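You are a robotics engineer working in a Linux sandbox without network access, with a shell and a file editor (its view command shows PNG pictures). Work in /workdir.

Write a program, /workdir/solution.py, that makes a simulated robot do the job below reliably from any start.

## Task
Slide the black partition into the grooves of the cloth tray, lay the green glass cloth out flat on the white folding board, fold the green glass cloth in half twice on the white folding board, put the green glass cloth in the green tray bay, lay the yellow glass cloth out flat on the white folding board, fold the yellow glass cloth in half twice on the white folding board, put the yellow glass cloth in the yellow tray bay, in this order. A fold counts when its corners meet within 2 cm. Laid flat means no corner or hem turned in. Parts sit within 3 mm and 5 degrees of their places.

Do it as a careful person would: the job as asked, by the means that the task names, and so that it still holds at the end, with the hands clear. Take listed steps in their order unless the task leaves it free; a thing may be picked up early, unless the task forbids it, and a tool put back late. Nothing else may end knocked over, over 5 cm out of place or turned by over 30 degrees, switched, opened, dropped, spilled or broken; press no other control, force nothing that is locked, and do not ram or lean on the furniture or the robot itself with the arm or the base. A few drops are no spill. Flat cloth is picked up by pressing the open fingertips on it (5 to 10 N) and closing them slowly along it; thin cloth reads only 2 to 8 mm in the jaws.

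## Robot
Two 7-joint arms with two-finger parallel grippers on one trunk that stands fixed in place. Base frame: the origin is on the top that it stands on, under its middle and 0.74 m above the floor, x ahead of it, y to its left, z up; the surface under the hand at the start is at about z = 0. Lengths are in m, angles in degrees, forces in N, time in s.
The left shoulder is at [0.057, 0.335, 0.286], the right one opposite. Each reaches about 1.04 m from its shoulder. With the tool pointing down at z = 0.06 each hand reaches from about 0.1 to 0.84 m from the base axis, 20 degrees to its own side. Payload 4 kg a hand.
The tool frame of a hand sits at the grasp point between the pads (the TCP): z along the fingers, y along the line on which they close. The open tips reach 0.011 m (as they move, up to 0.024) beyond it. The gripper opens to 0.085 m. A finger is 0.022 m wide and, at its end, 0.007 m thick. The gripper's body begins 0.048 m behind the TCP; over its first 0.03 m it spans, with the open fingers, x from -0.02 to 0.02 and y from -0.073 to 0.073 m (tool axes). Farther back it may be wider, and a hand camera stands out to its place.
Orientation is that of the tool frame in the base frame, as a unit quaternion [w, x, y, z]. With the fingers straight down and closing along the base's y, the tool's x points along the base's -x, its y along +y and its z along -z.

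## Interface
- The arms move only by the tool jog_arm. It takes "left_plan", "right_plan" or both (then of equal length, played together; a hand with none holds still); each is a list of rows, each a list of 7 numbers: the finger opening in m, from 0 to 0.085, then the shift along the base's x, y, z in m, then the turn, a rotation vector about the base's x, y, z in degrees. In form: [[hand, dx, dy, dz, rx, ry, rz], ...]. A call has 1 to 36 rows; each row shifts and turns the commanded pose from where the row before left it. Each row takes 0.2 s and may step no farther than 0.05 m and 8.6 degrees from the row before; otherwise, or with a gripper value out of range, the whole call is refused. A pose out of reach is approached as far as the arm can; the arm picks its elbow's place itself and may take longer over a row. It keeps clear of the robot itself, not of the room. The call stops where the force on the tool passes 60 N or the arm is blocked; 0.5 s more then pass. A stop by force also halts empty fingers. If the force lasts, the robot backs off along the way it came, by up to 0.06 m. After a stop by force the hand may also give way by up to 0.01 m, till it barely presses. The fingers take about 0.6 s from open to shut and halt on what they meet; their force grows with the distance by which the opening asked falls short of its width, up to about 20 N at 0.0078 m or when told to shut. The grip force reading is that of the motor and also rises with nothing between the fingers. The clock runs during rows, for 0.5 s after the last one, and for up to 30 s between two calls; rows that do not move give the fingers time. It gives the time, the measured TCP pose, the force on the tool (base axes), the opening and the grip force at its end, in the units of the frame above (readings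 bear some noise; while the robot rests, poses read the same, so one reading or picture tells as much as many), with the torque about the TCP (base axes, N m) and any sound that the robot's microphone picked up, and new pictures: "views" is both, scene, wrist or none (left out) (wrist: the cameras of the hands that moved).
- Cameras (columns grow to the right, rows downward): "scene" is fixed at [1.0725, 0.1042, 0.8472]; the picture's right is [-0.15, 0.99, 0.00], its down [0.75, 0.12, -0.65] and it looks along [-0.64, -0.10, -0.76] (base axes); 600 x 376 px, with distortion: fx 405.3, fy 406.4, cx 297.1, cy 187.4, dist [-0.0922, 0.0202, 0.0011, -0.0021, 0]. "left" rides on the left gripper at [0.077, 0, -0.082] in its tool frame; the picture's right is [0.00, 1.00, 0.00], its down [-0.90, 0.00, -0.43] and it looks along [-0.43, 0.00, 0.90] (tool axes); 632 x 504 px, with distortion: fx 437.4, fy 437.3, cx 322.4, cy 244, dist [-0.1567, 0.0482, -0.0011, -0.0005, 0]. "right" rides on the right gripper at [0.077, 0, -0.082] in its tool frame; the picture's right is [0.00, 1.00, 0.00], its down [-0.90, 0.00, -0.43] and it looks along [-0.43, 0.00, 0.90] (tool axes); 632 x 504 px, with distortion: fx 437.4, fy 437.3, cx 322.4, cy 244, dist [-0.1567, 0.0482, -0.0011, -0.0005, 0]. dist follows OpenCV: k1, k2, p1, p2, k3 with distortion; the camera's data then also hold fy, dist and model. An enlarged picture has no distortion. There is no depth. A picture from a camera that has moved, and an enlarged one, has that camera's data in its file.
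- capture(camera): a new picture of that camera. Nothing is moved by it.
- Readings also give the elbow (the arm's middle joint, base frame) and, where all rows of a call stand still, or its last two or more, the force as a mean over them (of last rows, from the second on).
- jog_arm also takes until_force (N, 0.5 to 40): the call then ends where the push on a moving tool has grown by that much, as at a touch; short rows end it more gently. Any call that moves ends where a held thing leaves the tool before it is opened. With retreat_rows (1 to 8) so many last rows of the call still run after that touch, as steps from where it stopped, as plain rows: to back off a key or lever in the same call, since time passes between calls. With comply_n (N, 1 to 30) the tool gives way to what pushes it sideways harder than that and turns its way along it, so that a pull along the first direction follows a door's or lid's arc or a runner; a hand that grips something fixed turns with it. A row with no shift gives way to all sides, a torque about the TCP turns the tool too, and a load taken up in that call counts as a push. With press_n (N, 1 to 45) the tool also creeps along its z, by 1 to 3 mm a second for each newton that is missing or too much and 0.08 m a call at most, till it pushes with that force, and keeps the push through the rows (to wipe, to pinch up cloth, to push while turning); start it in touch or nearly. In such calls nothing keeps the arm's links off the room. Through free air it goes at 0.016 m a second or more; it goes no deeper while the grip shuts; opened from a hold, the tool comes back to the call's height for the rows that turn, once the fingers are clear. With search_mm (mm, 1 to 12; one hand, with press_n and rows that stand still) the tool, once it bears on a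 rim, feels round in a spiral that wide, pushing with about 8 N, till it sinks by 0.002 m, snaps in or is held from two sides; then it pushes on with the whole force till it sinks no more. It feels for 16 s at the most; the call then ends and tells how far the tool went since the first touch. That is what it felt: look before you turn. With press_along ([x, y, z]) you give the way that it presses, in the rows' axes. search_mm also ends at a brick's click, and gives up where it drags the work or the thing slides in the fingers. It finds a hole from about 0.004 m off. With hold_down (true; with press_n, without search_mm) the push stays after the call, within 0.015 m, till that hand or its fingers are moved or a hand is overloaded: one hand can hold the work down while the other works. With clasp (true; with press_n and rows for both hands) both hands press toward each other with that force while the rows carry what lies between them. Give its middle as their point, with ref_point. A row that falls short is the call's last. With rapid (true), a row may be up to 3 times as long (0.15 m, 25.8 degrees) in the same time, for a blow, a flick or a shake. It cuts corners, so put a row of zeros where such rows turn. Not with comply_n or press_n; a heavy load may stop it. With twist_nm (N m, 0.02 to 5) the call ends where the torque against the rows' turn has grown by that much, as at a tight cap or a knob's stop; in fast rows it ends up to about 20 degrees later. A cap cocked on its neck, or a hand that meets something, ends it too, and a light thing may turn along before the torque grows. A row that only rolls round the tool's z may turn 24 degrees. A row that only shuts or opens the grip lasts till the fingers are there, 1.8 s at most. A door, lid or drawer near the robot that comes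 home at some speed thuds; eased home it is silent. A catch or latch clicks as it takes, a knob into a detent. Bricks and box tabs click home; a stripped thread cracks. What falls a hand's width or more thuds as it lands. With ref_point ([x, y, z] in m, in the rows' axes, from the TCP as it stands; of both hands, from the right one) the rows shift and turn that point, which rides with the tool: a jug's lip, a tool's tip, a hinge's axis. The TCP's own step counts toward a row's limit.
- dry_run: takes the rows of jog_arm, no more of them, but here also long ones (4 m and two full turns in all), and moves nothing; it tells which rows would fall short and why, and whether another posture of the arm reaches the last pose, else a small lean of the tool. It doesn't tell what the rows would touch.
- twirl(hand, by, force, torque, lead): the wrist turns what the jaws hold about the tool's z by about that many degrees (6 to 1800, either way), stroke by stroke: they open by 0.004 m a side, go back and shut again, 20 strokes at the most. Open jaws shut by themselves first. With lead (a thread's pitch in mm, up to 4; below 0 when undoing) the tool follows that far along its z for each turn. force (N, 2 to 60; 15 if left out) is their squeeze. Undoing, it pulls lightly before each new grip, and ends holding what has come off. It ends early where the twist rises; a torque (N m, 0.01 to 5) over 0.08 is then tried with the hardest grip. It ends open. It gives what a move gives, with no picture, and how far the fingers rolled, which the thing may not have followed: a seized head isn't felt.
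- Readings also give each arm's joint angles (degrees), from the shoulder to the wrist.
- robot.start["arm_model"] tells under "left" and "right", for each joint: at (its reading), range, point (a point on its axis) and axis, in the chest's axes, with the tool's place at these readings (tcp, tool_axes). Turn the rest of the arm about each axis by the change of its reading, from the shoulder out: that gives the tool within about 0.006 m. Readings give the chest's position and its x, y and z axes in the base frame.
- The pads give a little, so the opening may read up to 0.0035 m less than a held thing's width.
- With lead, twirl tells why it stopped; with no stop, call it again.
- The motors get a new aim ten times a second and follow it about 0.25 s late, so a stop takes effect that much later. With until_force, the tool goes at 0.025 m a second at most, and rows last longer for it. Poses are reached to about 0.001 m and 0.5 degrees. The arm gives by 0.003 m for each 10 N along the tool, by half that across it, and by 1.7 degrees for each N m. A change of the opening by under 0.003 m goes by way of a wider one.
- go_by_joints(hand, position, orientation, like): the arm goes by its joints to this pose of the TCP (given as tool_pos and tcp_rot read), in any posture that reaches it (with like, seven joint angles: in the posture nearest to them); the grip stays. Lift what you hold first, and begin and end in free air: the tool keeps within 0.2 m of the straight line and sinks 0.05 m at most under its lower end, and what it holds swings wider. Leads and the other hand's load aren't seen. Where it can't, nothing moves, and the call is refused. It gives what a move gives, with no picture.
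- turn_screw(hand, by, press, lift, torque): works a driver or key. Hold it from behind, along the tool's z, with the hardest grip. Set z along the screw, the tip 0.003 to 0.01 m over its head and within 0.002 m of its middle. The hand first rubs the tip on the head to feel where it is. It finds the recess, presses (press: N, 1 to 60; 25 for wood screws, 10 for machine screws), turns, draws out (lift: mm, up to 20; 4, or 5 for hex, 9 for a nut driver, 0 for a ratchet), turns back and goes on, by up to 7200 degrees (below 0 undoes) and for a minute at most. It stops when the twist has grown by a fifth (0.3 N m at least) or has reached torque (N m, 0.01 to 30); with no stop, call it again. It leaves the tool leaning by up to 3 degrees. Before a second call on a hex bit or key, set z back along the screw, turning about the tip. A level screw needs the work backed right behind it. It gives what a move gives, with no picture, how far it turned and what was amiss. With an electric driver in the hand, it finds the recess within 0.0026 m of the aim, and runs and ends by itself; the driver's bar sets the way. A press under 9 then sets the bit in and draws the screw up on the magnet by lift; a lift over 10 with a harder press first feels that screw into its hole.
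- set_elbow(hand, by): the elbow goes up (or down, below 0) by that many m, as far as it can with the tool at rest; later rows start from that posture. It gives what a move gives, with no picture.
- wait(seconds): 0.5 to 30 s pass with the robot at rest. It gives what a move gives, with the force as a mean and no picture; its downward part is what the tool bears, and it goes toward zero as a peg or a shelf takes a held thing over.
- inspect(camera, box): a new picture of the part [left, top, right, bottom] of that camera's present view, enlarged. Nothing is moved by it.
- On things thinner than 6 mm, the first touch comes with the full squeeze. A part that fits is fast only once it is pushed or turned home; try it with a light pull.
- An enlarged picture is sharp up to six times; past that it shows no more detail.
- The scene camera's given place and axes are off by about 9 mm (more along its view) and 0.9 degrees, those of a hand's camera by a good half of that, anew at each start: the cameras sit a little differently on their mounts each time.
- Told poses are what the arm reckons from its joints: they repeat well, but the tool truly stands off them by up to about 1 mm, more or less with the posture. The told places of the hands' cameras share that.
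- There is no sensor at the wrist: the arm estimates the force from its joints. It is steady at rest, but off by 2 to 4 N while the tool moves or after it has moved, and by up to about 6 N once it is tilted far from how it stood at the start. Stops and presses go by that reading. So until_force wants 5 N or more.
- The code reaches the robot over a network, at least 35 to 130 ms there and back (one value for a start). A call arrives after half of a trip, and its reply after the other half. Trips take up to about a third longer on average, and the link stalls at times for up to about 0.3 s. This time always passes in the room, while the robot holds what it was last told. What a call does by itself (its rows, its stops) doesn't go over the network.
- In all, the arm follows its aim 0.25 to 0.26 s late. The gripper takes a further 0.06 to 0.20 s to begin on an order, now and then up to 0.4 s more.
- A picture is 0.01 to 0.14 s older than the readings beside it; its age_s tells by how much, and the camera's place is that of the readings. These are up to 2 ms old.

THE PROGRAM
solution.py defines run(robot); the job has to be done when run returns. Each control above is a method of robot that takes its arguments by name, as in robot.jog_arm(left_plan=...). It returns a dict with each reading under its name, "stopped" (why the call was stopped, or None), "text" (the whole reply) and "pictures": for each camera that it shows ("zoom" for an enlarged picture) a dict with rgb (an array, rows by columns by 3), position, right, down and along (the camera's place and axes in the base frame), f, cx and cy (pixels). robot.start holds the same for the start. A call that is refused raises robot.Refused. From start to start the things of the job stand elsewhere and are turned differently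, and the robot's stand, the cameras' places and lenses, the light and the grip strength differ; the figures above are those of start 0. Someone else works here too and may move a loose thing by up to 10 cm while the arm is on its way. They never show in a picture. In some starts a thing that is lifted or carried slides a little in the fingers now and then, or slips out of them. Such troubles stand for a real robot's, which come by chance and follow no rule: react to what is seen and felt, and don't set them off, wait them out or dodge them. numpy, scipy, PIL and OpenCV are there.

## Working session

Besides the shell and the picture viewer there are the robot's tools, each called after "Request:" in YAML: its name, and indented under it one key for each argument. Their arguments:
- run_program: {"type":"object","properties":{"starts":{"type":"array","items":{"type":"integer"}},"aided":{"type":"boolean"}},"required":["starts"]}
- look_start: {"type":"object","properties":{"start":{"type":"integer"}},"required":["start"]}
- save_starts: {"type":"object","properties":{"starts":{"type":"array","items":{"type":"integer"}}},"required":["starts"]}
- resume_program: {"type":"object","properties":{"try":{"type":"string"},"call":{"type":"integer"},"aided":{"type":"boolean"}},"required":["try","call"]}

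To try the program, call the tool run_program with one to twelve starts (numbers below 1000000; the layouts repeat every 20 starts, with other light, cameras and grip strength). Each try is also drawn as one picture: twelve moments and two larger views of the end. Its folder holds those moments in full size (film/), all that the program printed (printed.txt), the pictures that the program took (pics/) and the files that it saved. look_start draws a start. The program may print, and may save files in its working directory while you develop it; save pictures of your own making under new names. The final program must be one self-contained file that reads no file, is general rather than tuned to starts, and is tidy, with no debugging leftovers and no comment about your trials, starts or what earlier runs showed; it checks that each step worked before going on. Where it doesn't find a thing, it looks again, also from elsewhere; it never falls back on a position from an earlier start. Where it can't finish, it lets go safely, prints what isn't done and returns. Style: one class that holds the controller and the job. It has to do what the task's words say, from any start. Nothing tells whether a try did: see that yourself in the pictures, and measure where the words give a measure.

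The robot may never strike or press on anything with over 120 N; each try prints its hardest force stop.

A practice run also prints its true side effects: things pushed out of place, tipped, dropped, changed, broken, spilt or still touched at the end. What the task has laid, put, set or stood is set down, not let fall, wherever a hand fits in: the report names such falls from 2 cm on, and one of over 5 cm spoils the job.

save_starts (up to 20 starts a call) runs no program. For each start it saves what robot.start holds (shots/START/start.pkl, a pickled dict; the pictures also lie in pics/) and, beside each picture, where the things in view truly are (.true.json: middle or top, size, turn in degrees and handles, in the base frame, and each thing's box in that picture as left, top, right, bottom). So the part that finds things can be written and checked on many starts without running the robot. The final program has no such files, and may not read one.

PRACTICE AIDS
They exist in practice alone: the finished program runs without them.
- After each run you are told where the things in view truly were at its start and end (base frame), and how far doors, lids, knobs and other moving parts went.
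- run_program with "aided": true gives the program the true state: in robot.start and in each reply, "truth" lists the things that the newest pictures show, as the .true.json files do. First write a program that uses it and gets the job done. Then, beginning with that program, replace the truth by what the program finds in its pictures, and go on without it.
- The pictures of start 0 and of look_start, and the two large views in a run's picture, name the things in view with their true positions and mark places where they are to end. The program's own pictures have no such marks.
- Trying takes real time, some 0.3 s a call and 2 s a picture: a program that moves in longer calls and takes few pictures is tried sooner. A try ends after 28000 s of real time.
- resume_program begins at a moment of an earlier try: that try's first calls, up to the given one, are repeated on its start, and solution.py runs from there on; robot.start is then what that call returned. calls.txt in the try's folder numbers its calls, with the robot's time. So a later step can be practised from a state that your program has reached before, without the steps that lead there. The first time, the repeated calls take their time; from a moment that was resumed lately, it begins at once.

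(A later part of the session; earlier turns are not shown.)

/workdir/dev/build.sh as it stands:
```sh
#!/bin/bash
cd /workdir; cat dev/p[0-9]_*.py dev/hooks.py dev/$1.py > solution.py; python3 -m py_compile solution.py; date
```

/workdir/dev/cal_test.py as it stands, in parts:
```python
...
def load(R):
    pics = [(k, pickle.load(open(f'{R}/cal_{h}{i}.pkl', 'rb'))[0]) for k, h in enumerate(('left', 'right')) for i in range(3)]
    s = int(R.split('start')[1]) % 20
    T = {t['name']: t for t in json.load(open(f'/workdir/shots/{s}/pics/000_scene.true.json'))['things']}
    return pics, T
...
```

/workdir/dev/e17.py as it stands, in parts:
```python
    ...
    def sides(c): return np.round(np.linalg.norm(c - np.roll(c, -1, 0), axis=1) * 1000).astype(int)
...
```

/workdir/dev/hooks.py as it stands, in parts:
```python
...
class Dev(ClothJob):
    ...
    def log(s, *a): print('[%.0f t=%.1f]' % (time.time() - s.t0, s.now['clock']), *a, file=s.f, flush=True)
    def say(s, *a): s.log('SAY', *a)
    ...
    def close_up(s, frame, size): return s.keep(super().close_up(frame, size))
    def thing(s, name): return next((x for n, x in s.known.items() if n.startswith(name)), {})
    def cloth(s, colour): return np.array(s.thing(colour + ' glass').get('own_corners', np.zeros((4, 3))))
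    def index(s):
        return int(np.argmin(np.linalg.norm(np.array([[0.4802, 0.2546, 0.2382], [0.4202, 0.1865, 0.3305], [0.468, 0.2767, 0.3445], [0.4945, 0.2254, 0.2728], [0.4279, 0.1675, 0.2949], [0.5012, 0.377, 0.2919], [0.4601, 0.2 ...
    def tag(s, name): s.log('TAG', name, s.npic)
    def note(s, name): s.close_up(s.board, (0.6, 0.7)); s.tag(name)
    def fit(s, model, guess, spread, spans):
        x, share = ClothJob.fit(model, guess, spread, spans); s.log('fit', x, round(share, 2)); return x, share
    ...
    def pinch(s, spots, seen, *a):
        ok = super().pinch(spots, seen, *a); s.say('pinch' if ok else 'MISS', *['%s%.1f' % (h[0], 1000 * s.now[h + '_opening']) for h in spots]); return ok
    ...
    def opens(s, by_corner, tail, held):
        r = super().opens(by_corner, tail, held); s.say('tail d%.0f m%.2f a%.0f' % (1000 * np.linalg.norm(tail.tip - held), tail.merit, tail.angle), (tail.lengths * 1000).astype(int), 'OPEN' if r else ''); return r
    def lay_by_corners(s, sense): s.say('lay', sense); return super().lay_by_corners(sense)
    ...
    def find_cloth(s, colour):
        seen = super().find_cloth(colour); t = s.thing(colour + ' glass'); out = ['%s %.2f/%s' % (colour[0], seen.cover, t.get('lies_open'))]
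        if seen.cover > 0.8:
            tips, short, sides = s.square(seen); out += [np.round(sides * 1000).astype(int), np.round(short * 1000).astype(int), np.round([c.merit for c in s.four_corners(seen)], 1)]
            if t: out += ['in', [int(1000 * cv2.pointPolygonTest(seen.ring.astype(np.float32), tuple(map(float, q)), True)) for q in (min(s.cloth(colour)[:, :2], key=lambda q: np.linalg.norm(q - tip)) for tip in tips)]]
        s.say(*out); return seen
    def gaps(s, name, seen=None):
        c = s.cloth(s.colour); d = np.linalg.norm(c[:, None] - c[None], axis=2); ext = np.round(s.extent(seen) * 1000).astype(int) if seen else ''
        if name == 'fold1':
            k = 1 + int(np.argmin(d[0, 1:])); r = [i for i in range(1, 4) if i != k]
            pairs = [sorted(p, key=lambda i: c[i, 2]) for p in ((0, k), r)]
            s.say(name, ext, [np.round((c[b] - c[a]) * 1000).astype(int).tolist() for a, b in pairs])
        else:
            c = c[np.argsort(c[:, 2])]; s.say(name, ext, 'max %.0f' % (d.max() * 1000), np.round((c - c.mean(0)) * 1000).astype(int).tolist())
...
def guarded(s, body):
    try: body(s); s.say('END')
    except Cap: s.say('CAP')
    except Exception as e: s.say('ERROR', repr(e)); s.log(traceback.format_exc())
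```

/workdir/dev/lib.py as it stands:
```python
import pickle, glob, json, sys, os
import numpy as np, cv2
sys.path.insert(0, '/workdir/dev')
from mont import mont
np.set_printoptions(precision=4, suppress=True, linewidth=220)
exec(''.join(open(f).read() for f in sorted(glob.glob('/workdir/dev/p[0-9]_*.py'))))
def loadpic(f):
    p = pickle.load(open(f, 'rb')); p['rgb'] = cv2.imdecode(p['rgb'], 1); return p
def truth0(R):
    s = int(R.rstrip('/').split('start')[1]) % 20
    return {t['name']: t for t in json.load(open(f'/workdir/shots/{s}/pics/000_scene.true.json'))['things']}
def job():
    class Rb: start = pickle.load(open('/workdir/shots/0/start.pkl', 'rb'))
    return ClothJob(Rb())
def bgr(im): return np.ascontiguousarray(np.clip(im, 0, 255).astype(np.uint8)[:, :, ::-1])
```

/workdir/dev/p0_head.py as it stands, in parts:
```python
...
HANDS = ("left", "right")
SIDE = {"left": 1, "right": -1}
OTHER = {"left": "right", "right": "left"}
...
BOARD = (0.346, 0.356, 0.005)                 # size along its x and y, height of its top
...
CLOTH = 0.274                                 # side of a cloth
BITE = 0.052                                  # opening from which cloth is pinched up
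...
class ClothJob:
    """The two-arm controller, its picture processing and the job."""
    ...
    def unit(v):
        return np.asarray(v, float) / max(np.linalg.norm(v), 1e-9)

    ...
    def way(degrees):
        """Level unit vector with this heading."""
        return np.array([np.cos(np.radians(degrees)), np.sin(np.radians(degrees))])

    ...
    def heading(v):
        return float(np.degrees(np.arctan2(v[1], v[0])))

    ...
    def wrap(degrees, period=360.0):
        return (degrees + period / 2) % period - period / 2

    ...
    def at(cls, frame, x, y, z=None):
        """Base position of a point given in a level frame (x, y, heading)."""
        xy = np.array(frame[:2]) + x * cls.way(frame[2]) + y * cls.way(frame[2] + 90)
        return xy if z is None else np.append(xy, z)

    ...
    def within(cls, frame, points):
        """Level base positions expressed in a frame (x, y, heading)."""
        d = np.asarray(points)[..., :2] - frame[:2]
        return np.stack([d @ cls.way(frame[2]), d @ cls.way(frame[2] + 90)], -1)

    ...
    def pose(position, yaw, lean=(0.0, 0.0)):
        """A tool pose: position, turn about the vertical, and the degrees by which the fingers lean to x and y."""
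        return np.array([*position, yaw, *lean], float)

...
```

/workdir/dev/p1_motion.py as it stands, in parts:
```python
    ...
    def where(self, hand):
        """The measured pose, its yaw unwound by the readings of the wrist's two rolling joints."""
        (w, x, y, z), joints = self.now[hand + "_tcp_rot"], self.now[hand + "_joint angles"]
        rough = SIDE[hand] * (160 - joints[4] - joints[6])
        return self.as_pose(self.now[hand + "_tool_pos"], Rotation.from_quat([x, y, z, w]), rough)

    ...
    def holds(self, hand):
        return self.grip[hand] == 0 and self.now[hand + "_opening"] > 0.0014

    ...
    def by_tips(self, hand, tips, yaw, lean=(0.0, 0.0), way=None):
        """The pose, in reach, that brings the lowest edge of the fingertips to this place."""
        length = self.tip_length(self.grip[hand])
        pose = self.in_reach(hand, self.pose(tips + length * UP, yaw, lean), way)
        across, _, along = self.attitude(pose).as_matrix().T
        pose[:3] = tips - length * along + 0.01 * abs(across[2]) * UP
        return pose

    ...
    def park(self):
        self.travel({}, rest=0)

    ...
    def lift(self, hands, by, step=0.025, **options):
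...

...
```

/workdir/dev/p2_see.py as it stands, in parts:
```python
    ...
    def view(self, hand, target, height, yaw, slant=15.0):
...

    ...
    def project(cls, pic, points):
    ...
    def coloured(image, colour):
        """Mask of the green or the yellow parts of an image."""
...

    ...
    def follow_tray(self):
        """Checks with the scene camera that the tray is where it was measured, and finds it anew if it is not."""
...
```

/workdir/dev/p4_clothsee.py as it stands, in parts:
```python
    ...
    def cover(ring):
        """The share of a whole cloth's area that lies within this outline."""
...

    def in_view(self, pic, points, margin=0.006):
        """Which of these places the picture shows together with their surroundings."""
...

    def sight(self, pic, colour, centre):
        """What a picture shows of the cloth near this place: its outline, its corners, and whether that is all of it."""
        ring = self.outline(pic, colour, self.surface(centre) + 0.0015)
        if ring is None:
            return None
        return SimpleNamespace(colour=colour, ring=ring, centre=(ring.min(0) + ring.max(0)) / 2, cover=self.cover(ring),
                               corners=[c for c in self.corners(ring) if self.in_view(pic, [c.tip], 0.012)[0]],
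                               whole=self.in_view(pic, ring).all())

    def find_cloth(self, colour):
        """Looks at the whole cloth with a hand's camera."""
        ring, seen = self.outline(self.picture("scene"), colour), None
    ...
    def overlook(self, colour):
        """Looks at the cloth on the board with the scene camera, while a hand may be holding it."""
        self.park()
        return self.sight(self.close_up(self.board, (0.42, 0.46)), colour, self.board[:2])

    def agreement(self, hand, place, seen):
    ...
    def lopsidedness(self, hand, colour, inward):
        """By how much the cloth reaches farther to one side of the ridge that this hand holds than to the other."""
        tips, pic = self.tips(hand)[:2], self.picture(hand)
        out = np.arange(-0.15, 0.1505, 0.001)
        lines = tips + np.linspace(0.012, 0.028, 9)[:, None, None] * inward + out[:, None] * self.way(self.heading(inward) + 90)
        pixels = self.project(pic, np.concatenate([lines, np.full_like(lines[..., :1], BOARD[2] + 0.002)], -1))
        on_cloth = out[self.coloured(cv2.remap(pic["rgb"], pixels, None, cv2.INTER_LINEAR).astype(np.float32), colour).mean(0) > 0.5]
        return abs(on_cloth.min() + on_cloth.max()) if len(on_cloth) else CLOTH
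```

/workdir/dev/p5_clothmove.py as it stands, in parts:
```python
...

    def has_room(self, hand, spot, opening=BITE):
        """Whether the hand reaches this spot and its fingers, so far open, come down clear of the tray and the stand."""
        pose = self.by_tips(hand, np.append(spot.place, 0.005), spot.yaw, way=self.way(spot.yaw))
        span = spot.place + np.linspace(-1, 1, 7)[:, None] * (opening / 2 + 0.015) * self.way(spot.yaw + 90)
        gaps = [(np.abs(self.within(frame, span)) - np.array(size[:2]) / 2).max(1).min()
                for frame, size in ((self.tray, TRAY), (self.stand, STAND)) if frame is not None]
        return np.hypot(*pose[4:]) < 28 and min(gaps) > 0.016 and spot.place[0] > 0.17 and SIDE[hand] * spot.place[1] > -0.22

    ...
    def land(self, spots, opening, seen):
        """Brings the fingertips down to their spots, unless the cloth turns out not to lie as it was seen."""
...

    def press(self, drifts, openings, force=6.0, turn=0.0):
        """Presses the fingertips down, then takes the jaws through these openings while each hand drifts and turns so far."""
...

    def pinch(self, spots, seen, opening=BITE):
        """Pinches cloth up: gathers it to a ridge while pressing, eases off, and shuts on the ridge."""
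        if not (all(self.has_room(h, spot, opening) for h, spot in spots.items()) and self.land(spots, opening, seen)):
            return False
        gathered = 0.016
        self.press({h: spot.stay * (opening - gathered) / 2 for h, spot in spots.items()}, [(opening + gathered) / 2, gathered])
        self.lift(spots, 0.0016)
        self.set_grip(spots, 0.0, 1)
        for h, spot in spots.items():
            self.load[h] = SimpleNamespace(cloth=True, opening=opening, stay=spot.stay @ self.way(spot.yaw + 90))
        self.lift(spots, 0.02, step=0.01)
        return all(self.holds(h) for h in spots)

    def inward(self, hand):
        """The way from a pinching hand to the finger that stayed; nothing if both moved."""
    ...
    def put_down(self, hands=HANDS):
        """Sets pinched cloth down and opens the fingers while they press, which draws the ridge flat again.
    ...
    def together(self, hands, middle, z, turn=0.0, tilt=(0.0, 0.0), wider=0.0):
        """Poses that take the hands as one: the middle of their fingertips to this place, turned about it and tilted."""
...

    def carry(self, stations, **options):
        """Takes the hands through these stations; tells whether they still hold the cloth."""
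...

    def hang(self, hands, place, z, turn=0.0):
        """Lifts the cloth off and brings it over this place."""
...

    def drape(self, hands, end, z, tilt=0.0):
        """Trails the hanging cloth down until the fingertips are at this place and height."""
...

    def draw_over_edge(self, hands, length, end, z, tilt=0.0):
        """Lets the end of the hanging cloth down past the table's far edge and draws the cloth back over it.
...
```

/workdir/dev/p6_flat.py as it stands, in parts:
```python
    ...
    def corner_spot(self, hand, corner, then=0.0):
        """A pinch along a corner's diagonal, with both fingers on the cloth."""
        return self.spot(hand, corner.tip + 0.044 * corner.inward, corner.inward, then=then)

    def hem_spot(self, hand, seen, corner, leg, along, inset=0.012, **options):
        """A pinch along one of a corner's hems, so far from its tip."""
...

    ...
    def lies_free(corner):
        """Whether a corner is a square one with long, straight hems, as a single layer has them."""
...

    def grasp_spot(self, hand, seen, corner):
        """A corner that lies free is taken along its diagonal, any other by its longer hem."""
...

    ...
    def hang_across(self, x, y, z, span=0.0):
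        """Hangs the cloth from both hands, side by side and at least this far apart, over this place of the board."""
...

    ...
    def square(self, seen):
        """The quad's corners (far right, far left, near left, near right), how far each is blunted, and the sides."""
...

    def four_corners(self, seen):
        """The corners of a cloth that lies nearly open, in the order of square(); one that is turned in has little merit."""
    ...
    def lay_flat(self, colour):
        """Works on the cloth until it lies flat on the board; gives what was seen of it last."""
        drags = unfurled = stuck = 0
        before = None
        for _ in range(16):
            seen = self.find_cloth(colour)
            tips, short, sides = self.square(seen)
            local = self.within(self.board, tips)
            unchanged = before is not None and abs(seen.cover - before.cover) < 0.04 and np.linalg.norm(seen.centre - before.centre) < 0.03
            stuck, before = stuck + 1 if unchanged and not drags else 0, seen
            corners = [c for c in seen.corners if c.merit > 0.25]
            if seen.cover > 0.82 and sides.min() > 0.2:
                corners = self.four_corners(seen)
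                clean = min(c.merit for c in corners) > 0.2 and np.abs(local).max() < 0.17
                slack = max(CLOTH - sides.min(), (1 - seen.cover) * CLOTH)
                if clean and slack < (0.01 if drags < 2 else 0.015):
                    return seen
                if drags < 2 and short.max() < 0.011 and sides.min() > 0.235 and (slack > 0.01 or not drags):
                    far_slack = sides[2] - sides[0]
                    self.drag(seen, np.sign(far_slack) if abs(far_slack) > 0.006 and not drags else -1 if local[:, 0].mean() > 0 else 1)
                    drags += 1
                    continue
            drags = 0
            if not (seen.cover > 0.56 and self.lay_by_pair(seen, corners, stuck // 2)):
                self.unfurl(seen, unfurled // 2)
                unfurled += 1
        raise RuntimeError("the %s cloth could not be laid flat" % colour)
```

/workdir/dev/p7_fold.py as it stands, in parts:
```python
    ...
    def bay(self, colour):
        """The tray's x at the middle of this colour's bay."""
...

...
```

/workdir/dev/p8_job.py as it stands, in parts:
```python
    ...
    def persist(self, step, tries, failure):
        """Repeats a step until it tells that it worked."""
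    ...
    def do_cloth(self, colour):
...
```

```bash
cd /workdir/dev; python3 - <<'E'
import json
for s in range(20):
    T={t['name']:t for t in json.load(open(f'/workdir/shots/{s}/pics/000_scene.true.json'))['things']}
    print(s,[T[n].get('centre',T[n].get('top'))[:2] if n in T else None for n in ('green glass cloth','yellow glass cloth','white folding board')], T['green glass cloth']['own_corners'][1])
E
cp /workdir/solution.py /workdir/dev/sol_e26.py
cat > /workdir/solution.py <<'E'
import time, os
def run(robot):
    t = time.time()
    robot.wait(seconds=8)
    print(t % 10000, time.time() % 10000, robot.start["left_tool_pos"])
E
```

```text
0 [[0.607, -0.248], [0.311, -0.198], [0.535, 0.105]] [0.715, -0.244, 0.001]
1 [[0.609, -0.178], [0.338, -0.277], [0.535, 0.105]] [0.715, -0.158, 0.001]
2 [[0.601, -0.212], [0.342, -0.263], [0.535, 0.105]] [0.703, -0.174, 0.001]
3 [[0.593, -0.241], [0.347, -0.16], [0.535, 0.105]] [0.7, -0.25, 0.001]
4 [[0.584, -0.223], [0.319, -0.218], [0.535, 0.105]] [0.691, -0.205, 0.001]
5 [[0.482, -0.175], [0.215, -0.154], [0.435, 0.155]] [0.587, -0.149, 0.001]
6 [[0.576, -0.194], [0.321, -0.201], [0.485, 0.155]] [0.684, -0.194, 0.001]
7 [[0.607, -0.227], [0.359, -0.165], [0.535, 0.105]] [0.712, -0.204, 0.001]
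8 [[0.581, -0.248], [0.372, -0.216], [0.535, 0.105]] [0.688, -0.24, 0.001]
9 [[0.536, -0.244], [0.285, -0.174], [0.485, 0.105]] [0.641, -0.22, 0.001]
10 [[0.563, -0.243], [0.297, -0.211], [0.485, 0.105]] [0.67, -0.225, 0.001]
11 [[0.604, -0.205], [0.33, -0.2], [0.535, 0.155]] [0.709, -0.18, 0.001]
12 [[0.614, -0.227], [0.35, -0.163], [0.535, 0.105]] [0.722, -0.221, 0.001]
13 [[0.617, -0.251], [0.359, -0.28], [0.535, 0.105]] [0.724, -0.237, 0.001]
14 [[0.588, -0.19], [0.328, -0.196], [0.535, 0.155]] [0.696, -0.187, 0.001]
15 [[0.563, -0.236], [0.372, -0.217], [0.535, 0.105]] [0.67, -0.222, 0.001]
16 [[0.497, -0.204], [0.239, -0.128], [0.435, 0.155]] [0.605, -0.196, 0.001]
17 [[0.48, -0.259], [0.272, -0.217], [0.435, 0.105]] [0.588, -0.261, 0.001]
18 [[0.604, -0.222], [0.323, -0.232], [0.535, 0.105]] [0.711, -0.207, 0.001]
19 [[0.546, -0.236], [0.279, -0.24], [0.485, 0.105]] [0.65, -0.207, 0.001]
```

Request:
run_program:
  starts: [0]
  aided: true

```text
start 0: the program ran to its end; ended at 9 s after 1 calls; force stops 0; side effects: none; picture: runs/036_start0/film.png
truly, at the start (base frame, m): partition middle [0.32, 0.13, 0.03], turned 90.0 degrees; green glass cloth middle [0.607, -0.248, 0.016], its own corners [[0.598, -0.269, 0.001], [0.715, -0.244, 0.001], [0.599, -0.246, 0.003], [0.593, -0.234, 0.003]], 36% lying open; white folding board top [0.535, 0.105, 0.005], turned 90.0 degrees; green tray bay top [0.614, 0.415, 0.004], turned 90.0 degrees; yellow glass cloth middle [0.311, -0.198, 0.014], its own corners [[0.235, -0.152, 0.003], [0.354, -0.139, 0.001], [0.225, -0.219, 0.001], [0.23, -0.135, 0.001]], 29% lying open; yellow tray bay top [0.426, 0.415, 0.004], turned 90.0 degrees; cloth tray middle [0.52, 0.415, 0.018], turned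 90.0 degrees
truly, at the end (base frame, m): partition middle [0.32, 0.13, 0.03], turned 90.0 degrees; green glass cloth middle [0.607, -0.248, 0.016], its own corners [[0.598, -0.269, 0.001], [0.715, -0.244, 0.001], [0.599, -0.246, 0.003], [0.593, -0.234, 0.003]], 36% lying open; white folding board top [0.535, 0.105, 0.005], turned 90.0 degrees; green tray bay top [0.614, 0.415, 0.004], turned 90.0 degrees; yellow glass cloth middle [0.311, -0.198, 0.014], its own corners [[0.235, -0.152, 0.003], [0.354, -0.139, 0.001], [0.225, -0.219, 0.001], [0.23, -0.135, 0.001]], 29% lying open; yellow tray bay top [0.426, 0.415, 0.004], turned 90.0 degrees; cloth tray middle [0.52, 0.415, 0.018], turned 90.0 degrees
5358.347642421722 5363.47772026062 [0.4802, 0.2546, 0.2382]
```

Request:
run_program:
  starts: [1]
  aided: true

```text
start 1: the program ran to its end; ended at 9 s after 1 calls; force stops 0; side effects: none; picture: runs/037_start1/film.png
truly, at the start (base frame, m): partition middle [0.32, 0.13, 0.03], turned 90.0 degrees; green glass cloth middle [0.609, -0.178, 0.016], its own corners [[0.603, -0.2, 0.001], [0.715, -0.158, 0.001], [0.601, -0.176, 0.003], [0.593, -0.166, 0.003]], 36% lying open; white folding board top [0.535, 0.105, 0.005], turned 90.0 degrees; green tray bay top [0.614, 0.415, 0.004], turned 90.0 degrees; yellow glass cloth middle [0.338, -0.277, 0.014], its own corners [[0.258, -0.239, 0.003], [0.375, -0.214, 0.001], [0.255, -0.307, 0.001], [0.252, -0.222, 0.001]], 30% lying open; yellow tray bay top [0.426, 0.415, 0.004], turned 90.0 degrees; cloth tray middle [0.52, 0.415, 0.018], turned 90.0 degrees
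truly, at the end (base frame, m): partition middle [0.32, 0.13, 0.03], turned 90.0 degrees; green glass cloth middle [0.609, -0.178, 0.016], its own corners [[0.603, -0.2, 0.001], [0.715, -0.158, 0.001], [0.601, -0.176, 0.003], [0.593, -0.166, 0.003]], 36% lying open; white folding board top [0.535, 0.105, 0.005], turned 90.0 degrees; green tray bay top [0.614, 0.415, 0.004], turned 90.0 degrees; yellow glass cloth middle [0.338, -0.277, 0.014], its own corners [[0.258, -0.239, 0.003], [0.375, -0.214, 0.001], [0.255, -0.307, 0.001], [0.252, -0.222, 0.001]], 30% lying open; yellow tray bay top [0.426, 0.415, 0.004], turned 90.0 degrees; cloth tray middle [0.52, 0.415, 0.018], turned 90.0 degrees
5406.827932596207 5412.68359875679 [0.4202, 0.1865, 0.3305]
```

```bash
cd /workdir/dev; grep -n "def " p6_flat.py p4_clothsee.py | cut -c1-120; grep -n "share" p2_see.py | tail -6; grep -n "above, down" -A4 p3_part.py
```

```text
p6_flat.py:3:    def corner_spot(self, hand, corner, then=0.0):
p6_flat.py:7:    def hem_spot(self, hand, seen, corner, leg, along, inset=0.012, **options):
p6_flat.py:14:    def lies_free(corner):
p6_flat.py:18:    def grasp_spot(self, hand, seen, corner):
p6_flat.py:25:    def trail(self, hand):
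p6_flat.py:33:    def hang_across(self, x, y, z, span=0.0):
p6_flat.py:41:    def lay_by_corners(self, sense):
p6_flat.py:49:    def lay_by_pair(self, seen, corners, skip):
p6_flat.py:70:    def open_out(self, holder, seen, tail):
p6_flat.py:87:    def unfurl(self, seen, skip):
p6_flat.py:113:    def opens(self, by_corner, tail, held):
p6_flat.py:116:    def square(self, seen):
p6_flat.py:123:    def four_corners(self, seen):
p6_flat.py:134:    def drag(self, seen, sense):
p6_flat.py:144:    def lay_flat(self, colour):
p4_clothsee.py:3:    def surface(self, xy):
p4_clothsee.py:8:    def filled(polygon, box, cell, shape):
p4_clothsee.py:12:    def cloth_map(self, pic, colour, box, z, cell):
p4_clothsee.py:18:    def outline(self, pic, colour, z=BOARD[2] + 0.0015):
p4_clothsee.py:33:    def cross(a, b):
p4_clothsee.py:37:    def straight_run(cls, points, slack):
p4_clothsee.py:45:    def corners(cls, ring):
p4_clothsee.py:66:    def quad(cls, ring):
p4_clothsee.py:77:    def cover(ring):
p4_clothsee.py:81:    def in_view(self, pic, points, margin=0.006):
p4_clothsee.py:86:    def sight(self, pic, colour, centre):
p4_clothsee.py:95:    def find_cloth(self, colour):
p4_clothsee.py:114:    def overlook(self, colour):
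p4_clothsee.py:119:    def agreement(self, hand, place, seen):
p4_clothsee.py:126:    def lopsidedness(self, hand, colour, inward):
208:        frame, share = self.fit(lambda x: [(pic, self.label_edges(pic, x) + self.outer_edges(pic, x, TRAY, "white"))],
210:        return frame if share > 0.35 else None
256:        x, share = self.fit(by_hands, guess, spread, (0.02, 0.01, 0.004, 0.002))
257:        if share < 0.75:
267:        self.mount["scene"], share = self.fit(by_scene, guess, np.full(6, 0.02), (0.012, 0.006, 0.003))
268:        return share > 0.4
81:        above, down = (self.by_tips("right", np.append(place, z), yaw, way=self.way(yaw)) for z in (0.04 + self.walls_round(plate.frame), -0.005))
82-        if not self.travel({"right": above}):
83-            return False
84-        self.move({"right": [down]}, step=0.005, until_force=6)
85-        self.lift(["right"], 0.0035 - GIVE * min(self.force("right")[2], 0))
```

```bash
cd /workdir/dev; cp p6_flat.py old_p6_035.txt; python3 - <<'E'
s=open('p6_flat.py').read()
a=s.index('    def grasp_spot'); b=s.index('    def hang_across')
s=s[:a]+'''    def grasp_spot(self, hand, seen, corner):
        """A corner that lies free is taken along its diagonal, any other by its longer hem."""
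        then = self.wrap(self.board[2] - self.heading(corner.inward))
        if self.lies_free(corner) or corner.lengths.max() < 0.045:
            return self.corner_spot(hand, corner, then)
        return self.hem_spot(hand, seen, corner, int(corner.lengths.argmax()), 0.043, then=then)

    def trail(self, hand):
        """Hangs the cloth from one hand and draws it out across the board, toward the robot."""
        side, yaw = SIDE[hand], self.where(hand)[3]
        goals = yaw + self.wrap(self.board[2] - self.heading(self.inward(hand))) + 360 * np.arange(-1, 2)
        goal = side * np.clip(min(side * goals, key=lambda y: abs(y - 180)), 60, 270)
        return (self.hang([hand], self.at(self.board, 0.12, -0.045 - side * 0.03), 0.36, goal - yaw)
                and self.draw_over_edge([hand], 0.33, (-0.145, -0.03 + side * 0.07), 0.032))

'''+s[b:]
a=s.index('    def lay_by_pair'); b=s.index('    def square')
s=s[:a]+'''    def hem_odds(self, seen, a, b):
        """How likely it is that these corners of the outline are the two ends of one of the cloth's hems."""
        hem = b.tip - a.tip
        if not (0.215 < np.linalg.norm(hem) < 0.3 and min(a.legs[0] @ self.unit(hem), -b.legs[1] @ self.unit(hem)) > 0.88):
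            return 0.0
        along = (b.index - a.index) % len(seen.ring) / 1000
        return 1 / (1 + np.exp(47 * abs(along - CLOTH) + 13 * (a.relief + b.relief) - 0.8 * np.log(a.merit * b.merit) - 4.3))

    def lay_by_pair(self, seen, skip):
        """Takes the two best neighbouring corners and lays the cloth out by them; tells whether there were any."""
        options = []
        for a, b in itertools.permutations([c for c in seen.corners if c.merit > 0.1], 2):
            odds = self.hem_odds(seen, a, b)
            for sense, ends in ((-1, (a, b)), (1, (b, a))):
                turn = self.wrap(self.board[2] + sense * 90 - self.heading(b.tip - a.tip))
                if odds > np.interp(seen.cover, (0.42, 0.56, 0.75), (1, 0.3, 0.02)) and abs(turn) < 110:
                    spots = {h: self.corner_spot(h, c, turn) for h, c in zip(HANDS, ends)}
                    if all(self.has_room(h, spot) for h, spot in spots.items()):
                        options.append((odds - abs(turn) / 900 - 0.1 * (sense > 0), sense, spots))
        if not options:
            return False
        options.sort(key=lambda option: -option[0])
        _, sense, spots = options[skip % min(len(options), 3)]
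        if self.pinch(spots, seen):
            self.lay_by_corners(sense)
        self.put_down()
        return True

    def can_join(self, holder, spot):
        """Whether the other hand can pinch at this spot without the arms crossing."""
        ahead, aside = self.within((*self.tips(holder)[:2], self.board[2]), spot.place)
        return self.has_room(OTHER[holder], spot) and SIDE[holder] * aside < 0.3 * abs(ahead)

    def lay_with_neighbour(self, holder, seen, single):
        """Lays the cloth out by the held corner and by a free one whose hem runs to it; tells whether there was one.

        Unless that corner is known to be a single layer, it is taken by this hem, clear of what may lie on it."""
        free = OTHER[holder]
        for corner in seen.corners:
            back = self.tips(holder)[:2] - corner.tip
            leg = int(np.argmax(corner.legs @ back))
            likely = corner.merit > 0.2 if single else corner.merit > 0.55 and corner.lengths.min() > 0.055
            if likely and 0.16 < np.linalg.norm(back) < 0.265 and corner.legs[leg] @ self.unit(back) > 0.88:
                then = self.wrap(self.board[2] + SIDE[holder] * 90 - self.heading(back))
                spot = self.corner_spot(free, corner, then) if single else self.hem_spot(free, seen, corner, leg, 0.043, then=then)
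                if self.can_join(holder, spot):
                    if self.pinch({free: spot}, seen):
                        self.lay_by_corners(-1)
                    return True
        return False

    def open_out(self, holder, seen, tail, least):
        """Takes a hem near the trailing corner as well and doubles the cloth askew, which lays a neighbour of the held corner bare.

        Tells whether a hem of at least this length lay free for that."""
        free, side, back = OTHER[holder], SIDE[holder], self.tips(holder)[:2] - tail.tip
        for leg in np.argsort(-side * tail.legs @ self.way(self.board[2] + 90)):
            spot = self.hem_spot(free, seen, tail, leg, np.clip(tail.lengths[leg] - 0.035, 0.07, 0.1), stay=False, then=-side * 90)
            if (np.linalg.norm(back) > 0.265 and tail.merit > 0.3 and tail.lengths[leg] > least
                    and tail.legs[leg] @ self.unit(back) < 0.89 and self.can_join(holder, spot)):
                if (self.pinch({free: spot}, seen) and self.hang_across(-0.15, side * 0.015, 0.26)
                        and self.drape(HANDS, self.at(self.board, 0.125, side * 0.015), 0.032)):
                    self.put_down([free])
                    self.lay_with_neighbour(holder, self.overlook(seen.colour), True)
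                return True
        return False

    def first_grasp(self, seen, skip):
        """A hand and a spot at which to take the cloth up: by a corner, or else by its edge."""
        hands = HANDS if self.within(self.board, seen.centre)[1] > 0.03 else HANDS[::-1]
        options = [[(h, self.grasp_spot(h, seen, corner)) for h in hands] for corner in seen.corners]
        for point in sorted(seen.ring[::40], key=lambda p: np.linalg.norm(p - self.board[:2])):
            inward = self.unit(seen.centre - point)
            options.append([(h, self.spot(h, point + 0.044 * inward, inward)) for h in hands])
        options = [fit[0] for fit in ([grasp for grasp in option if self.has_room(*grasp)] for option in options) if fit]
        if not options:
            raise RuntimeError("the %s cloth lies out of reach" % seen.colour)
        return options[skip % len(options)]

    def unfurl(self, seen, skip):
        """Trails the cloth by one corner after another until the other hand finds a hem by which to open it out."""
        hand, spot = self.first_grasp(seen, skip)
        for least in (0.1, 0.085, 0.05):
            if not (self.pinch({hand: spot}, seen) and self.trail(hand)):
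                break
            held, seen = self.tips(hand)[:2], self.overlook(seen.colour)
            if not seen.corners:
                break
            tail = max(seen.corners, key=lambda c: (c.merit + 0.05) * np.exp(np.linalg.norm(c.tip - held) / 0.03))
            if self.lay_with_neighbour(hand, seen, False) or self.open_out(hand, seen, tail, least):
                break
            self.put_down()
            if self.has_room(OTHER[hand], self.grasp_spot(OTHER[hand], seen, tail)):
                hand = OTHER[hand]
            spot = self.grasp_spot(hand, seen, tail)
        self.put_down()

'''+s[b:]
s=s.replace('''            corners = [c for c in seen.corners if c.merit > 0.25]
            if seen.cover > 0.82 and sides.min() > 0.2:
                corners = self.four_corners(seen)
                clean = min(c.merit for c in corners) > 0.2 and np.abs(local).max() < 0.17
''','''            if seen.cover > 0.82 and sides.min() > 0.2:
                clean = min(self.sharpness(seen)) > 0.2 and np.abs(local).max() < 0.17
''')
s=s.replace('''            if not (seen.cover > 0.56 and self.lay_by_pair(seen, corners, stuck // 2)):
                self.unfurl(seen, unfurled // 2)
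                unfurled += 1
''','''            if not self.lay_by_pair(seen, stuck):
                self.unfurl(seen, unfurled // 2)
                unfurled += 1
''')
a=s.index('    def four_corners'); b=s.index('    def drag')
s=s[:a]+'''    def sharpness(self, seen):
        """The merits of the four corners of a cloth that lies nearly open; nothing for one that is turned in."""
        tips, short, _ = self.square(seen)
        return [max([c.merit for c in seen.corners if np.linalg.norm(c.tip - tip) < 0.014 and gap < 0.009], default=0.0)
                for tip, gap in zip(tips, short)]

'''+s[b:]
open('p6_flat.py','w').write(s)

s=open('p4_clothsee.py').read()
s=s.replace('''        if ring is None:
            return None
        return SimpleNamespace(colour=colour, ring=ring, centre=(ring.min(0) + ring.max(0)) / 2, cover=self.cover(ring),
                               corners=[c for c in self.corners(ring) if self.in_view(pic, [c.tip], 0.012)[0]],
                               whole=self.in_view(pic, ring).all())
''','''        if ring is None:
            return None
        corners = [c for c in self.corners(ring) if self.in_view(pic, [c.tip], 0.012)[0]]
        for corner in corners:
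            corner.relief = self.relief(pic, corner)
        return SimpleNamespace(colour=colour, ring=ring, centre=(ring.min(0) + ring.max(0)) / 2, cover=self.cover(ring),
                               corners=corners, whole=self.in_view(pic, ring).all())
''')
s=s.replace('''    def sight(self''','''    def relief(self, pic, corner):
        """How unevenly the cloth is lit just inside a corner; a single flat layer is lit evenly."""
        steps = np.arange(0.005, 0.05, 0.002)
        patch = corner.tip + steps[:, None, None] * corner.legs[0] + steps[:, None] * corner.legs[1]
        green = self.sample(pic, patch, BOARD[2] + 0.0015)[..., 1]
        return cv2.GaussianBlur(np.log(green + 5), (0, 0), 1.2).std()

    def sample(self, pic, places, z):
        """The picture's colours at a grid of level places."""
        pixels = self.project(pic, np.concatenate([places, np.full_like(places[..., :1], z)], -1))
        return cv2.remap(pic["rgb"], pixels, None, cv2.INTER_LINEAR).astype(np.float32)

    def sight(self''')
s=s.replace('''        pixels = self.project(pic, np.concatenate([lines, np.full_like(lines[..., :1], BOARD[2] + 0.002)], -1))
        on_cloth = out[self.coloured(cv2.remap(pic["rgb"], pixels, None, cv2.INTER_LINEAR).astype(np.float32), colour).mean(0) > 0.5]
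''','''        on_cloth = out[self.coloured(self.sample(pic, lines, BOARD[2] + 0.002), colour).mean(0) > 0.5]
''')
s=s.replace('''        return self.sight(self.close_up(self.board, (0.42, 0.46)), colour, self.board[:2])
''','''        return self.sight(self.close_up(self.board, (0.42, 0.46)), colour, self.board[:2]) or SimpleNamespace(corners=[])
''')
open('p4_clothsee.py','w').write(s)

s=open('p5_clothmove.py').read()
s=s.replace('''        return all(self.holds(h) for h in spots)

    def inward''','''        return all(self.now[h + "_opening"] > 0.00155 for h in spots)

    def inward''')
open('p5_clothmove.py','w').write(s)

s=open('hooks.py').read()
a=s.index('    def index(s)'); b=s.index('    def tag(')
s=s[:a]+'''    def index(s):
        G = np.array([[0.607, -0.248, 0.311], [0.609, -0.178, 0.338], [0.601, -0.212, 0.342], [0.593, -0.241, 0.347], [0.584, -0.223, 0.319], [0.482, -0.175, 0.215], [0.576, -0.194, 0.321], [0.607, -0.227, 0.359], [0.581, -0.248, 0.372], [0.536, -0.244, 0.285], [0.563, -0.243, 0.297], [0.604, -0.205, 0.33], [0.614, -0.227, 0.35], [0.617, -0.251, 0.359], [0.588, -0.19, 0.328], [0.563, -0.236, 0.372], [0.497, -0.204, 0.239], [0.48, -0.259, 0.272], [0.604, -0.222, 0.323], [0.546, -0.236, 0.279]])
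        return int(np.argmin(np.linalg.norm(G[:, :2] - s.thing('green glass')['centre'][:2], axis=1)))
'''+s[b:]
a=s.index('    def opens('); b=s.index('    def lay_by_corners')
s=s[:a]+'''    def open_out(s, holder, seen, tail, least):
        s.say('tail d%.0f m%.2f a%.0f' % (1000 * np.linalg.norm(tail.tip - s.tips(holder)[:2]), tail.merit, tail.angle), (tail.lengths * 1000).astype(int)); return super().open_out(holder, seen, tail, least)
    def can_join(s, holder, spot):
        r = super().can_join(holder, spot); s.say('join' if r else 'NOJOIN', np.int32(1000 * s.within(s.board, spot.place))); return r
    def lay_with_neighbour(s, holder, seen, single):
        if single: s.say('apex?', [(int(1000 * np.linalg.norm(c.tip - s.tips(holder)[:2])), round(c.merit, 1)) for c in seen.corners if c.merit > 0.1])
        return super().lay_with_neighbour(holder, seen, single)
    def hem_odds(s, seen, a, b):
        r = super().hem_odds(seen, a, b)
        if r > 0.02: s.log('odds', np.int32(1000 * s.within(s.board, a.tip)), np.int32(1000 * s.within(s.board, b.tip)), round(r, 2))
        return r
'''+s[b:]
s=s.replace("np.round([c.merit for c in s.four_corners(seen)], 1)","np.round(s.sharpness(seen), 1)")
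open('hooks.py','w').write(s)
E
sed -n '/def lay_flat/,$p' p6_flat.py
```

```text
    def lay_flat(self, colour):
        """Works on the cloth until it lies flat on the board; gives what was seen of it last."""
        drags = unfurled = stuck = 0
        before = None
        for _ in range(16):
            seen = self.find_cloth(colour)
            tips, short, sides = self.square(seen)
            local = self.within(self.board, tips)
            unchanged = before is not None and abs(seen.cover - before.cover) < 0.04 and np.linalg.norm(seen.centre - before.centre) < 0.03
            stuck, before = stuck + 1 if unchanged and not drags else 0, seen
            if seen.cover > 0.82 and sides.min() > 0.2:
                clean = min(self.sharpness(seen)) > 0.2 and np.abs(local).max() < 0.17
                slack = max(CLOTH - sides.min(), (1 - seen.cover) * CLOTH)
                if clean and slack < (0.01 if drags < 2 else 0.015):
                    return seen
                if drags < 2 and short.max() < 0.011 and sides.min() > 0.235 and (slack > 0.01 or not drags):
                    far_slack = sides[2] - sides[0]
                    self.drag(seen, np.sign(far_slack) if abs(far_slack) > 0.006 and not drags else -1 if local[:, 0].mean() > 0 else 1)
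                    drags += 1
                    continue
            drags = 0
            if not self.lay_by_pair(seen, stuck):
                self.unfurl(seen, unfurled // 2)
                unfurled += 1
        raise RuntimeError("the %s cloth could not be laid flat" % colour)
```

```bash
cd /workdir/dev; sed -i 's/self.lay_by_pair(seen, stuck):/self.lay_by_pair(seen, stuck \/\/ 2):/' p6_flat.py
cat >> p7_fold.py <<'E'

    def hang_into_bay(self, seen):
        """Takes the folded cloth where its four corners meet, so that they stay together, and lays it into its bay."""
        tips = self.square(seen)[0]
        inward = self.unit(tips[3] - tips[1])
        frame = np.array([*self.at(self.tray, self.bay(seen.colour), 0), self.wrap(self.tray[2], 180)])
        outward = self.unit(self.unit(frame[:2] - self.tray[:2]) + self.way(frame[2] + 90))
        turn = self.wrap(self.heading(-outward) - self.heading(inward))
        spot = self.spot("left", tips[1] + 0.052 * inward, inward, then=turn)
        if not (self.pinch({"left": spot}, seen, 0.06) and self.now["left_opening"] > self.spine_grip):
            return False
        start = frame[:2] - 0.085 * outward
        held = (self.hang(["left"], spot.place + 0.04 * inward, 0.2) and self.hang_over(start, turn)
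                and self.drape(["left"], frame[:2] + 0.043 * outward, 0.03))
        self.put_down()
        return held

    def hang_over(self, start, turn):
        return self.carry([self.together(["left"], start, z, turn) for z in (0.2, 0.14)], step=0.025, rest=1)
E
cat > e27.py <<'E'
class V(Dev):
    variant = 0; spreaded = False
    def first_grasp(s, seen, skip):
        if s.variant == 3 and not s.spreaded:
            s.spreaded = True; c = seen.corners[0]; leg = int(c.lengths.argmax()); n = s.way(s.heading(c.legs[leg]) + (90, -90)[leg])
            spot = s.spot('right', c.tip + 0.025 * c.legs[leg] + 0.017 * n, n)
            if s.land({'right': spot}, 0.012, seen):
                s.press({'right': n * 0.0365}, np.linspace(0.012, 0.085, 7)[1:], 5); s.lift(['right'], 0.05); s.find_cloth(seen.colour)
        return super().first_grasp(seen, skip)
    def lay_with_neighbour(s, holder, seen, single):
        if s.variant == 2 and not single and not s.spreaded:
            s.spreaded = True; s.lies_free = lambda c: (s.__dict__.pop('once', None) is None and False); s.nfree = 0
            def lf(c):
                s.nfree += 1
                return ClothJob.lies_free(c) if s.nfree > 2 else False
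            s.lies_free = lf
            return False
        return super().lay_with_neighbour(holder, seen, single)
    def store(s, colour):
        s.park(); s.follow_tray()
        def go():
            seen = s.find_cloth(colour); s.gaps('fold2', seen); ok = s.hang_into_bay(seen)
            if ok: s.view('left', s.at(s.tray, s.bay(colour), 0), 0.3, 5); s.tag('look'); s.gaps('bay')
            return ok
        s.persist(go, 3, 'bay')
    def hang_over(s, start, turn):
        s.close_up(s.board, (0.5, 0.6)); s.tag('hung'); return super().hang_over(start, turn)
def body(s):
    i = s.index() % 12
    colour, s.variant = (('green', 0), ('yellow', 1), ('yellow', 2), ('green', 0), ('yellow', 1), ('yellow', 3))[i % 6]
    s.fold_tilt = (30, 15)[i // 6 % 2]
    s.say('variant', i, colour, s.variant, s.fold_tilt)
    s.persist(s.calibrate, 2, 'calib')
    s.persist(s.fit_partition, 4, 'partition')
    s.do_cloth(colour)
def run(robot):
    s = V(robot); s.cap = 380; guarded(s, body)
E
./build.sh e27; cat > t.py <<'E'
from lib import *
J=job()
for R,n,colour in (('035_start108',31,'yellow'),('035_start109',31,'yellow'),('035_start103',31,'yellow'),('035_start100',33,'green'),('035_start105',31,'green'),('035_start107',35,'green'),('035_start100',39,'green'),('035_start100',47,'green'),('035_start100',36,'green'),('035_start107',38,'green')):
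    p=loadpic('/workdir/runs/%s/p%03d.pkl'%(R,n)); J.board,J.tray,J.stand=p['board'],p['tray'],p['stand']
    seen=J.sight(p,colour,J.board[:2]); holder=[h for h in HANDS if p['grip'][h]==0]
    calls=[]
    J.pinch=lambda spots,seen,*a: calls.append({h:(np.int32(1000*J.within(J.board,s.place)).tolist(),int(s.yaw)) for h,s in spots.items()})
    if holder:
        h=holder[0]; J.grip=p['grip']; J.where=lambda hand: p['poses'][hand]; held=J.tips(h)[:2]
        tail = max(seen.corners, key=lambda c: (c.merit + 0.05) * np.exp(np.linalg.norm(c.tip - held) / 0.03))
        print(R,n,h,J.lay_with_neighbour(h,seen,n==35),J.open_out(h,seen,tail,0.1),calls)
    else: print(R,n,seen.cover,J.lay_by_pair(seen,0),calls,[round(J.hem_odds(seen,a,b),2) for a,b in itertools.permutations(seen.corners,2) if J.hem_odds(seen,a,b)>0], J.sharpness(seen), J.first_grasp(seen,0))
E
python3 t.py
```

```text
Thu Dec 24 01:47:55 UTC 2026
035_start108 31 right True False [{'left': ([-13, -25], 117)}]
035_start109 31 right True False [{'left': ([-12, -21], 119)}]
035_start103 31 right True False [{'left': ([-11, -29], 117)}]
035_start100 33 left False False []
035_start105 31 left False True [{'right': ([91, -5], -50)}]
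035_start107 35 left True False [{'right': ([-44, 44], -103)}]
035_start100 39 0.7518271391074827 True [{'left': ([-82, 123], 203), 'right': ([104, 22], -78)}] [np.float64(0.86), np.float64(0.08)] [0.0, np.float64(0.6889276470423076), 0.0, 0.0] ('right', namespace(place=array([0.6397, 0.128 ]), yaw=np.float64(-258.2210410335521), stay=array([-0.9789, -0.2041])))
035_start100 47 0.8026380931526772 True [{'left': ([107, 25], 109), 'right': ([28, -131], -139)}] [np.float64(0.96), np.float64(0.64), np.float64(0.62)] [np.float64(0.37314660687550355), np.float64(0.9652917418298883), np.float64(0.8580644923503113), np.float64(0.05269735974040419)] ('left', namespace(place=array([0.6427, 0.1316]), yaw=np.float64(109.56169794642071), stay=array([-0.9423, -0.3348])))
035_start100 36 0.16183820215655548 False [] [] [0.0, 0.0, np.float64(0.7590586894549787), 0.0] ('left', namespace(place=array([0.3891, 0.2207]), yaw=np.float64(129.84470054509168), stay=array([0.7678, 0.6407])))
035_start107 38 0.6899336738194335 True [{'left': ([92, 120], 122), 'right': ([65, -90], -140)}] [np.float64(0.96), np.float64(0.64), np.float64(0.11), np.float64(0.76)] [np.float64(0.9943092048948072), np.float64(0.5193704842825978), np.float64(0.8251579590572118), 0.0] ('right', namespace(place=array([0.6001, 0.0156]), yaw=np.float64(-140.04570748471704), stay=array([-0.6422,  0.7666])))
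```

```bash
cd /workdir/dev; python3 - <<'E'
s=open('p6_flat.py').read()
s=s.replace('''        """A pinch along a corner's diagonal, with both fingers on the cloth."""
        return self.spot(hand, corner.tip + 0.044 * corner.inward, corner.inward, then=then)
''','''        """A pinch along a corner's diagonal, with both fingers on the cloth; a little askew where the hand then reaches better."""
        ways = {skew: self.way(self.heading(corner.inward) + skew) for skew in (0, 10, -10, 20, -20)}
        spots = {skew: self.spot(hand, corner.tip + 0.018 * corner.inward + BITE / 2 * way, way, then=then) for skew, way in ways.items()}
        return spots[min(spots, key=lambda skew: max(self.lean_at(hand, spots[skew]), 12) + 0.5 * abs(skew))]
''')
open('p6_flat.py','w').write(s)
s=open('p5_clothmove.py').read()
s=s.replace('''    def has_room(self''','''    def lean_at(self, hand, spot):
        """How far the hand has to lean to reach this spot with both fingertips."""
        return np.hypot(*self.by_tips(hand, np.append(spot.place, 0.005), spot.yaw, way=self.way(spot.yaw))[4:])

    def has_room(self''')
s=s.replace('''        pose = self.by_tips(hand, np.append(spot.place, 0.005), spot.yaw, way=self.way(spot.yaw))
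        span''','''        span''')
s=s.replace("return np.hypot(*pose[4:]) < 28 and","return self.lean_at(hand, spot) < 28 and")
open('p5_clothmove.py','w').write(s)
E
python3 t.py | cut -c1-200; ./build.sh e27
```

```text
035_start108 31 right True False [{'left': ([-13, -25], 117)}]
035_start109 31 right True False [{'left': ([-12, -21], 119)}]
035_start103 31 right True False [{'left': ([-11, -29], 117)}]
035_start100 33 left False False []
035_start105 31 left False True [{'right': ([91, -5], -50)}]
035_start107 35 left True False [{'right': ([-44, 44], -103)}]
035_start100 39 0.7518271391074827 True [{'left': ([-82, 123], 203), 'right': ([104, 22], -78)}] [np.float64(0.86), np.float64(0.08)] [0.0, np.float64(0.6889276470423076), 0.0, 0.0] ('right', namespac
035_start100 47 0.8026380931526772 True [{'left': ([-84, 110], 207), 'right': ([106, 30], -80)}] [np.float64(0.96), np.float64(0.64), np.float64(0.62)] [np.float64(0.37314660687550355), np.float64(0.9
035_start100 36 0.16183820215655548 False [] [] [0.0, 0.0, np.float64(0.7590586894549787), 0.0] ('left', namespace(place=array([0.3891, 0.2207]), yaw=np.float64(129.84470054509168), stay=array([0.7678
035_start107 38 0.6899336738194335 True [{'left': ([92, 120], 122), 'right': ([65, -90], -140)}] [np.float64(0.96), np.float64(0.64), np.float64(0.11), np.float64(0.76)] [np.float64(0.9943092048948072
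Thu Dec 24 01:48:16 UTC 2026
```

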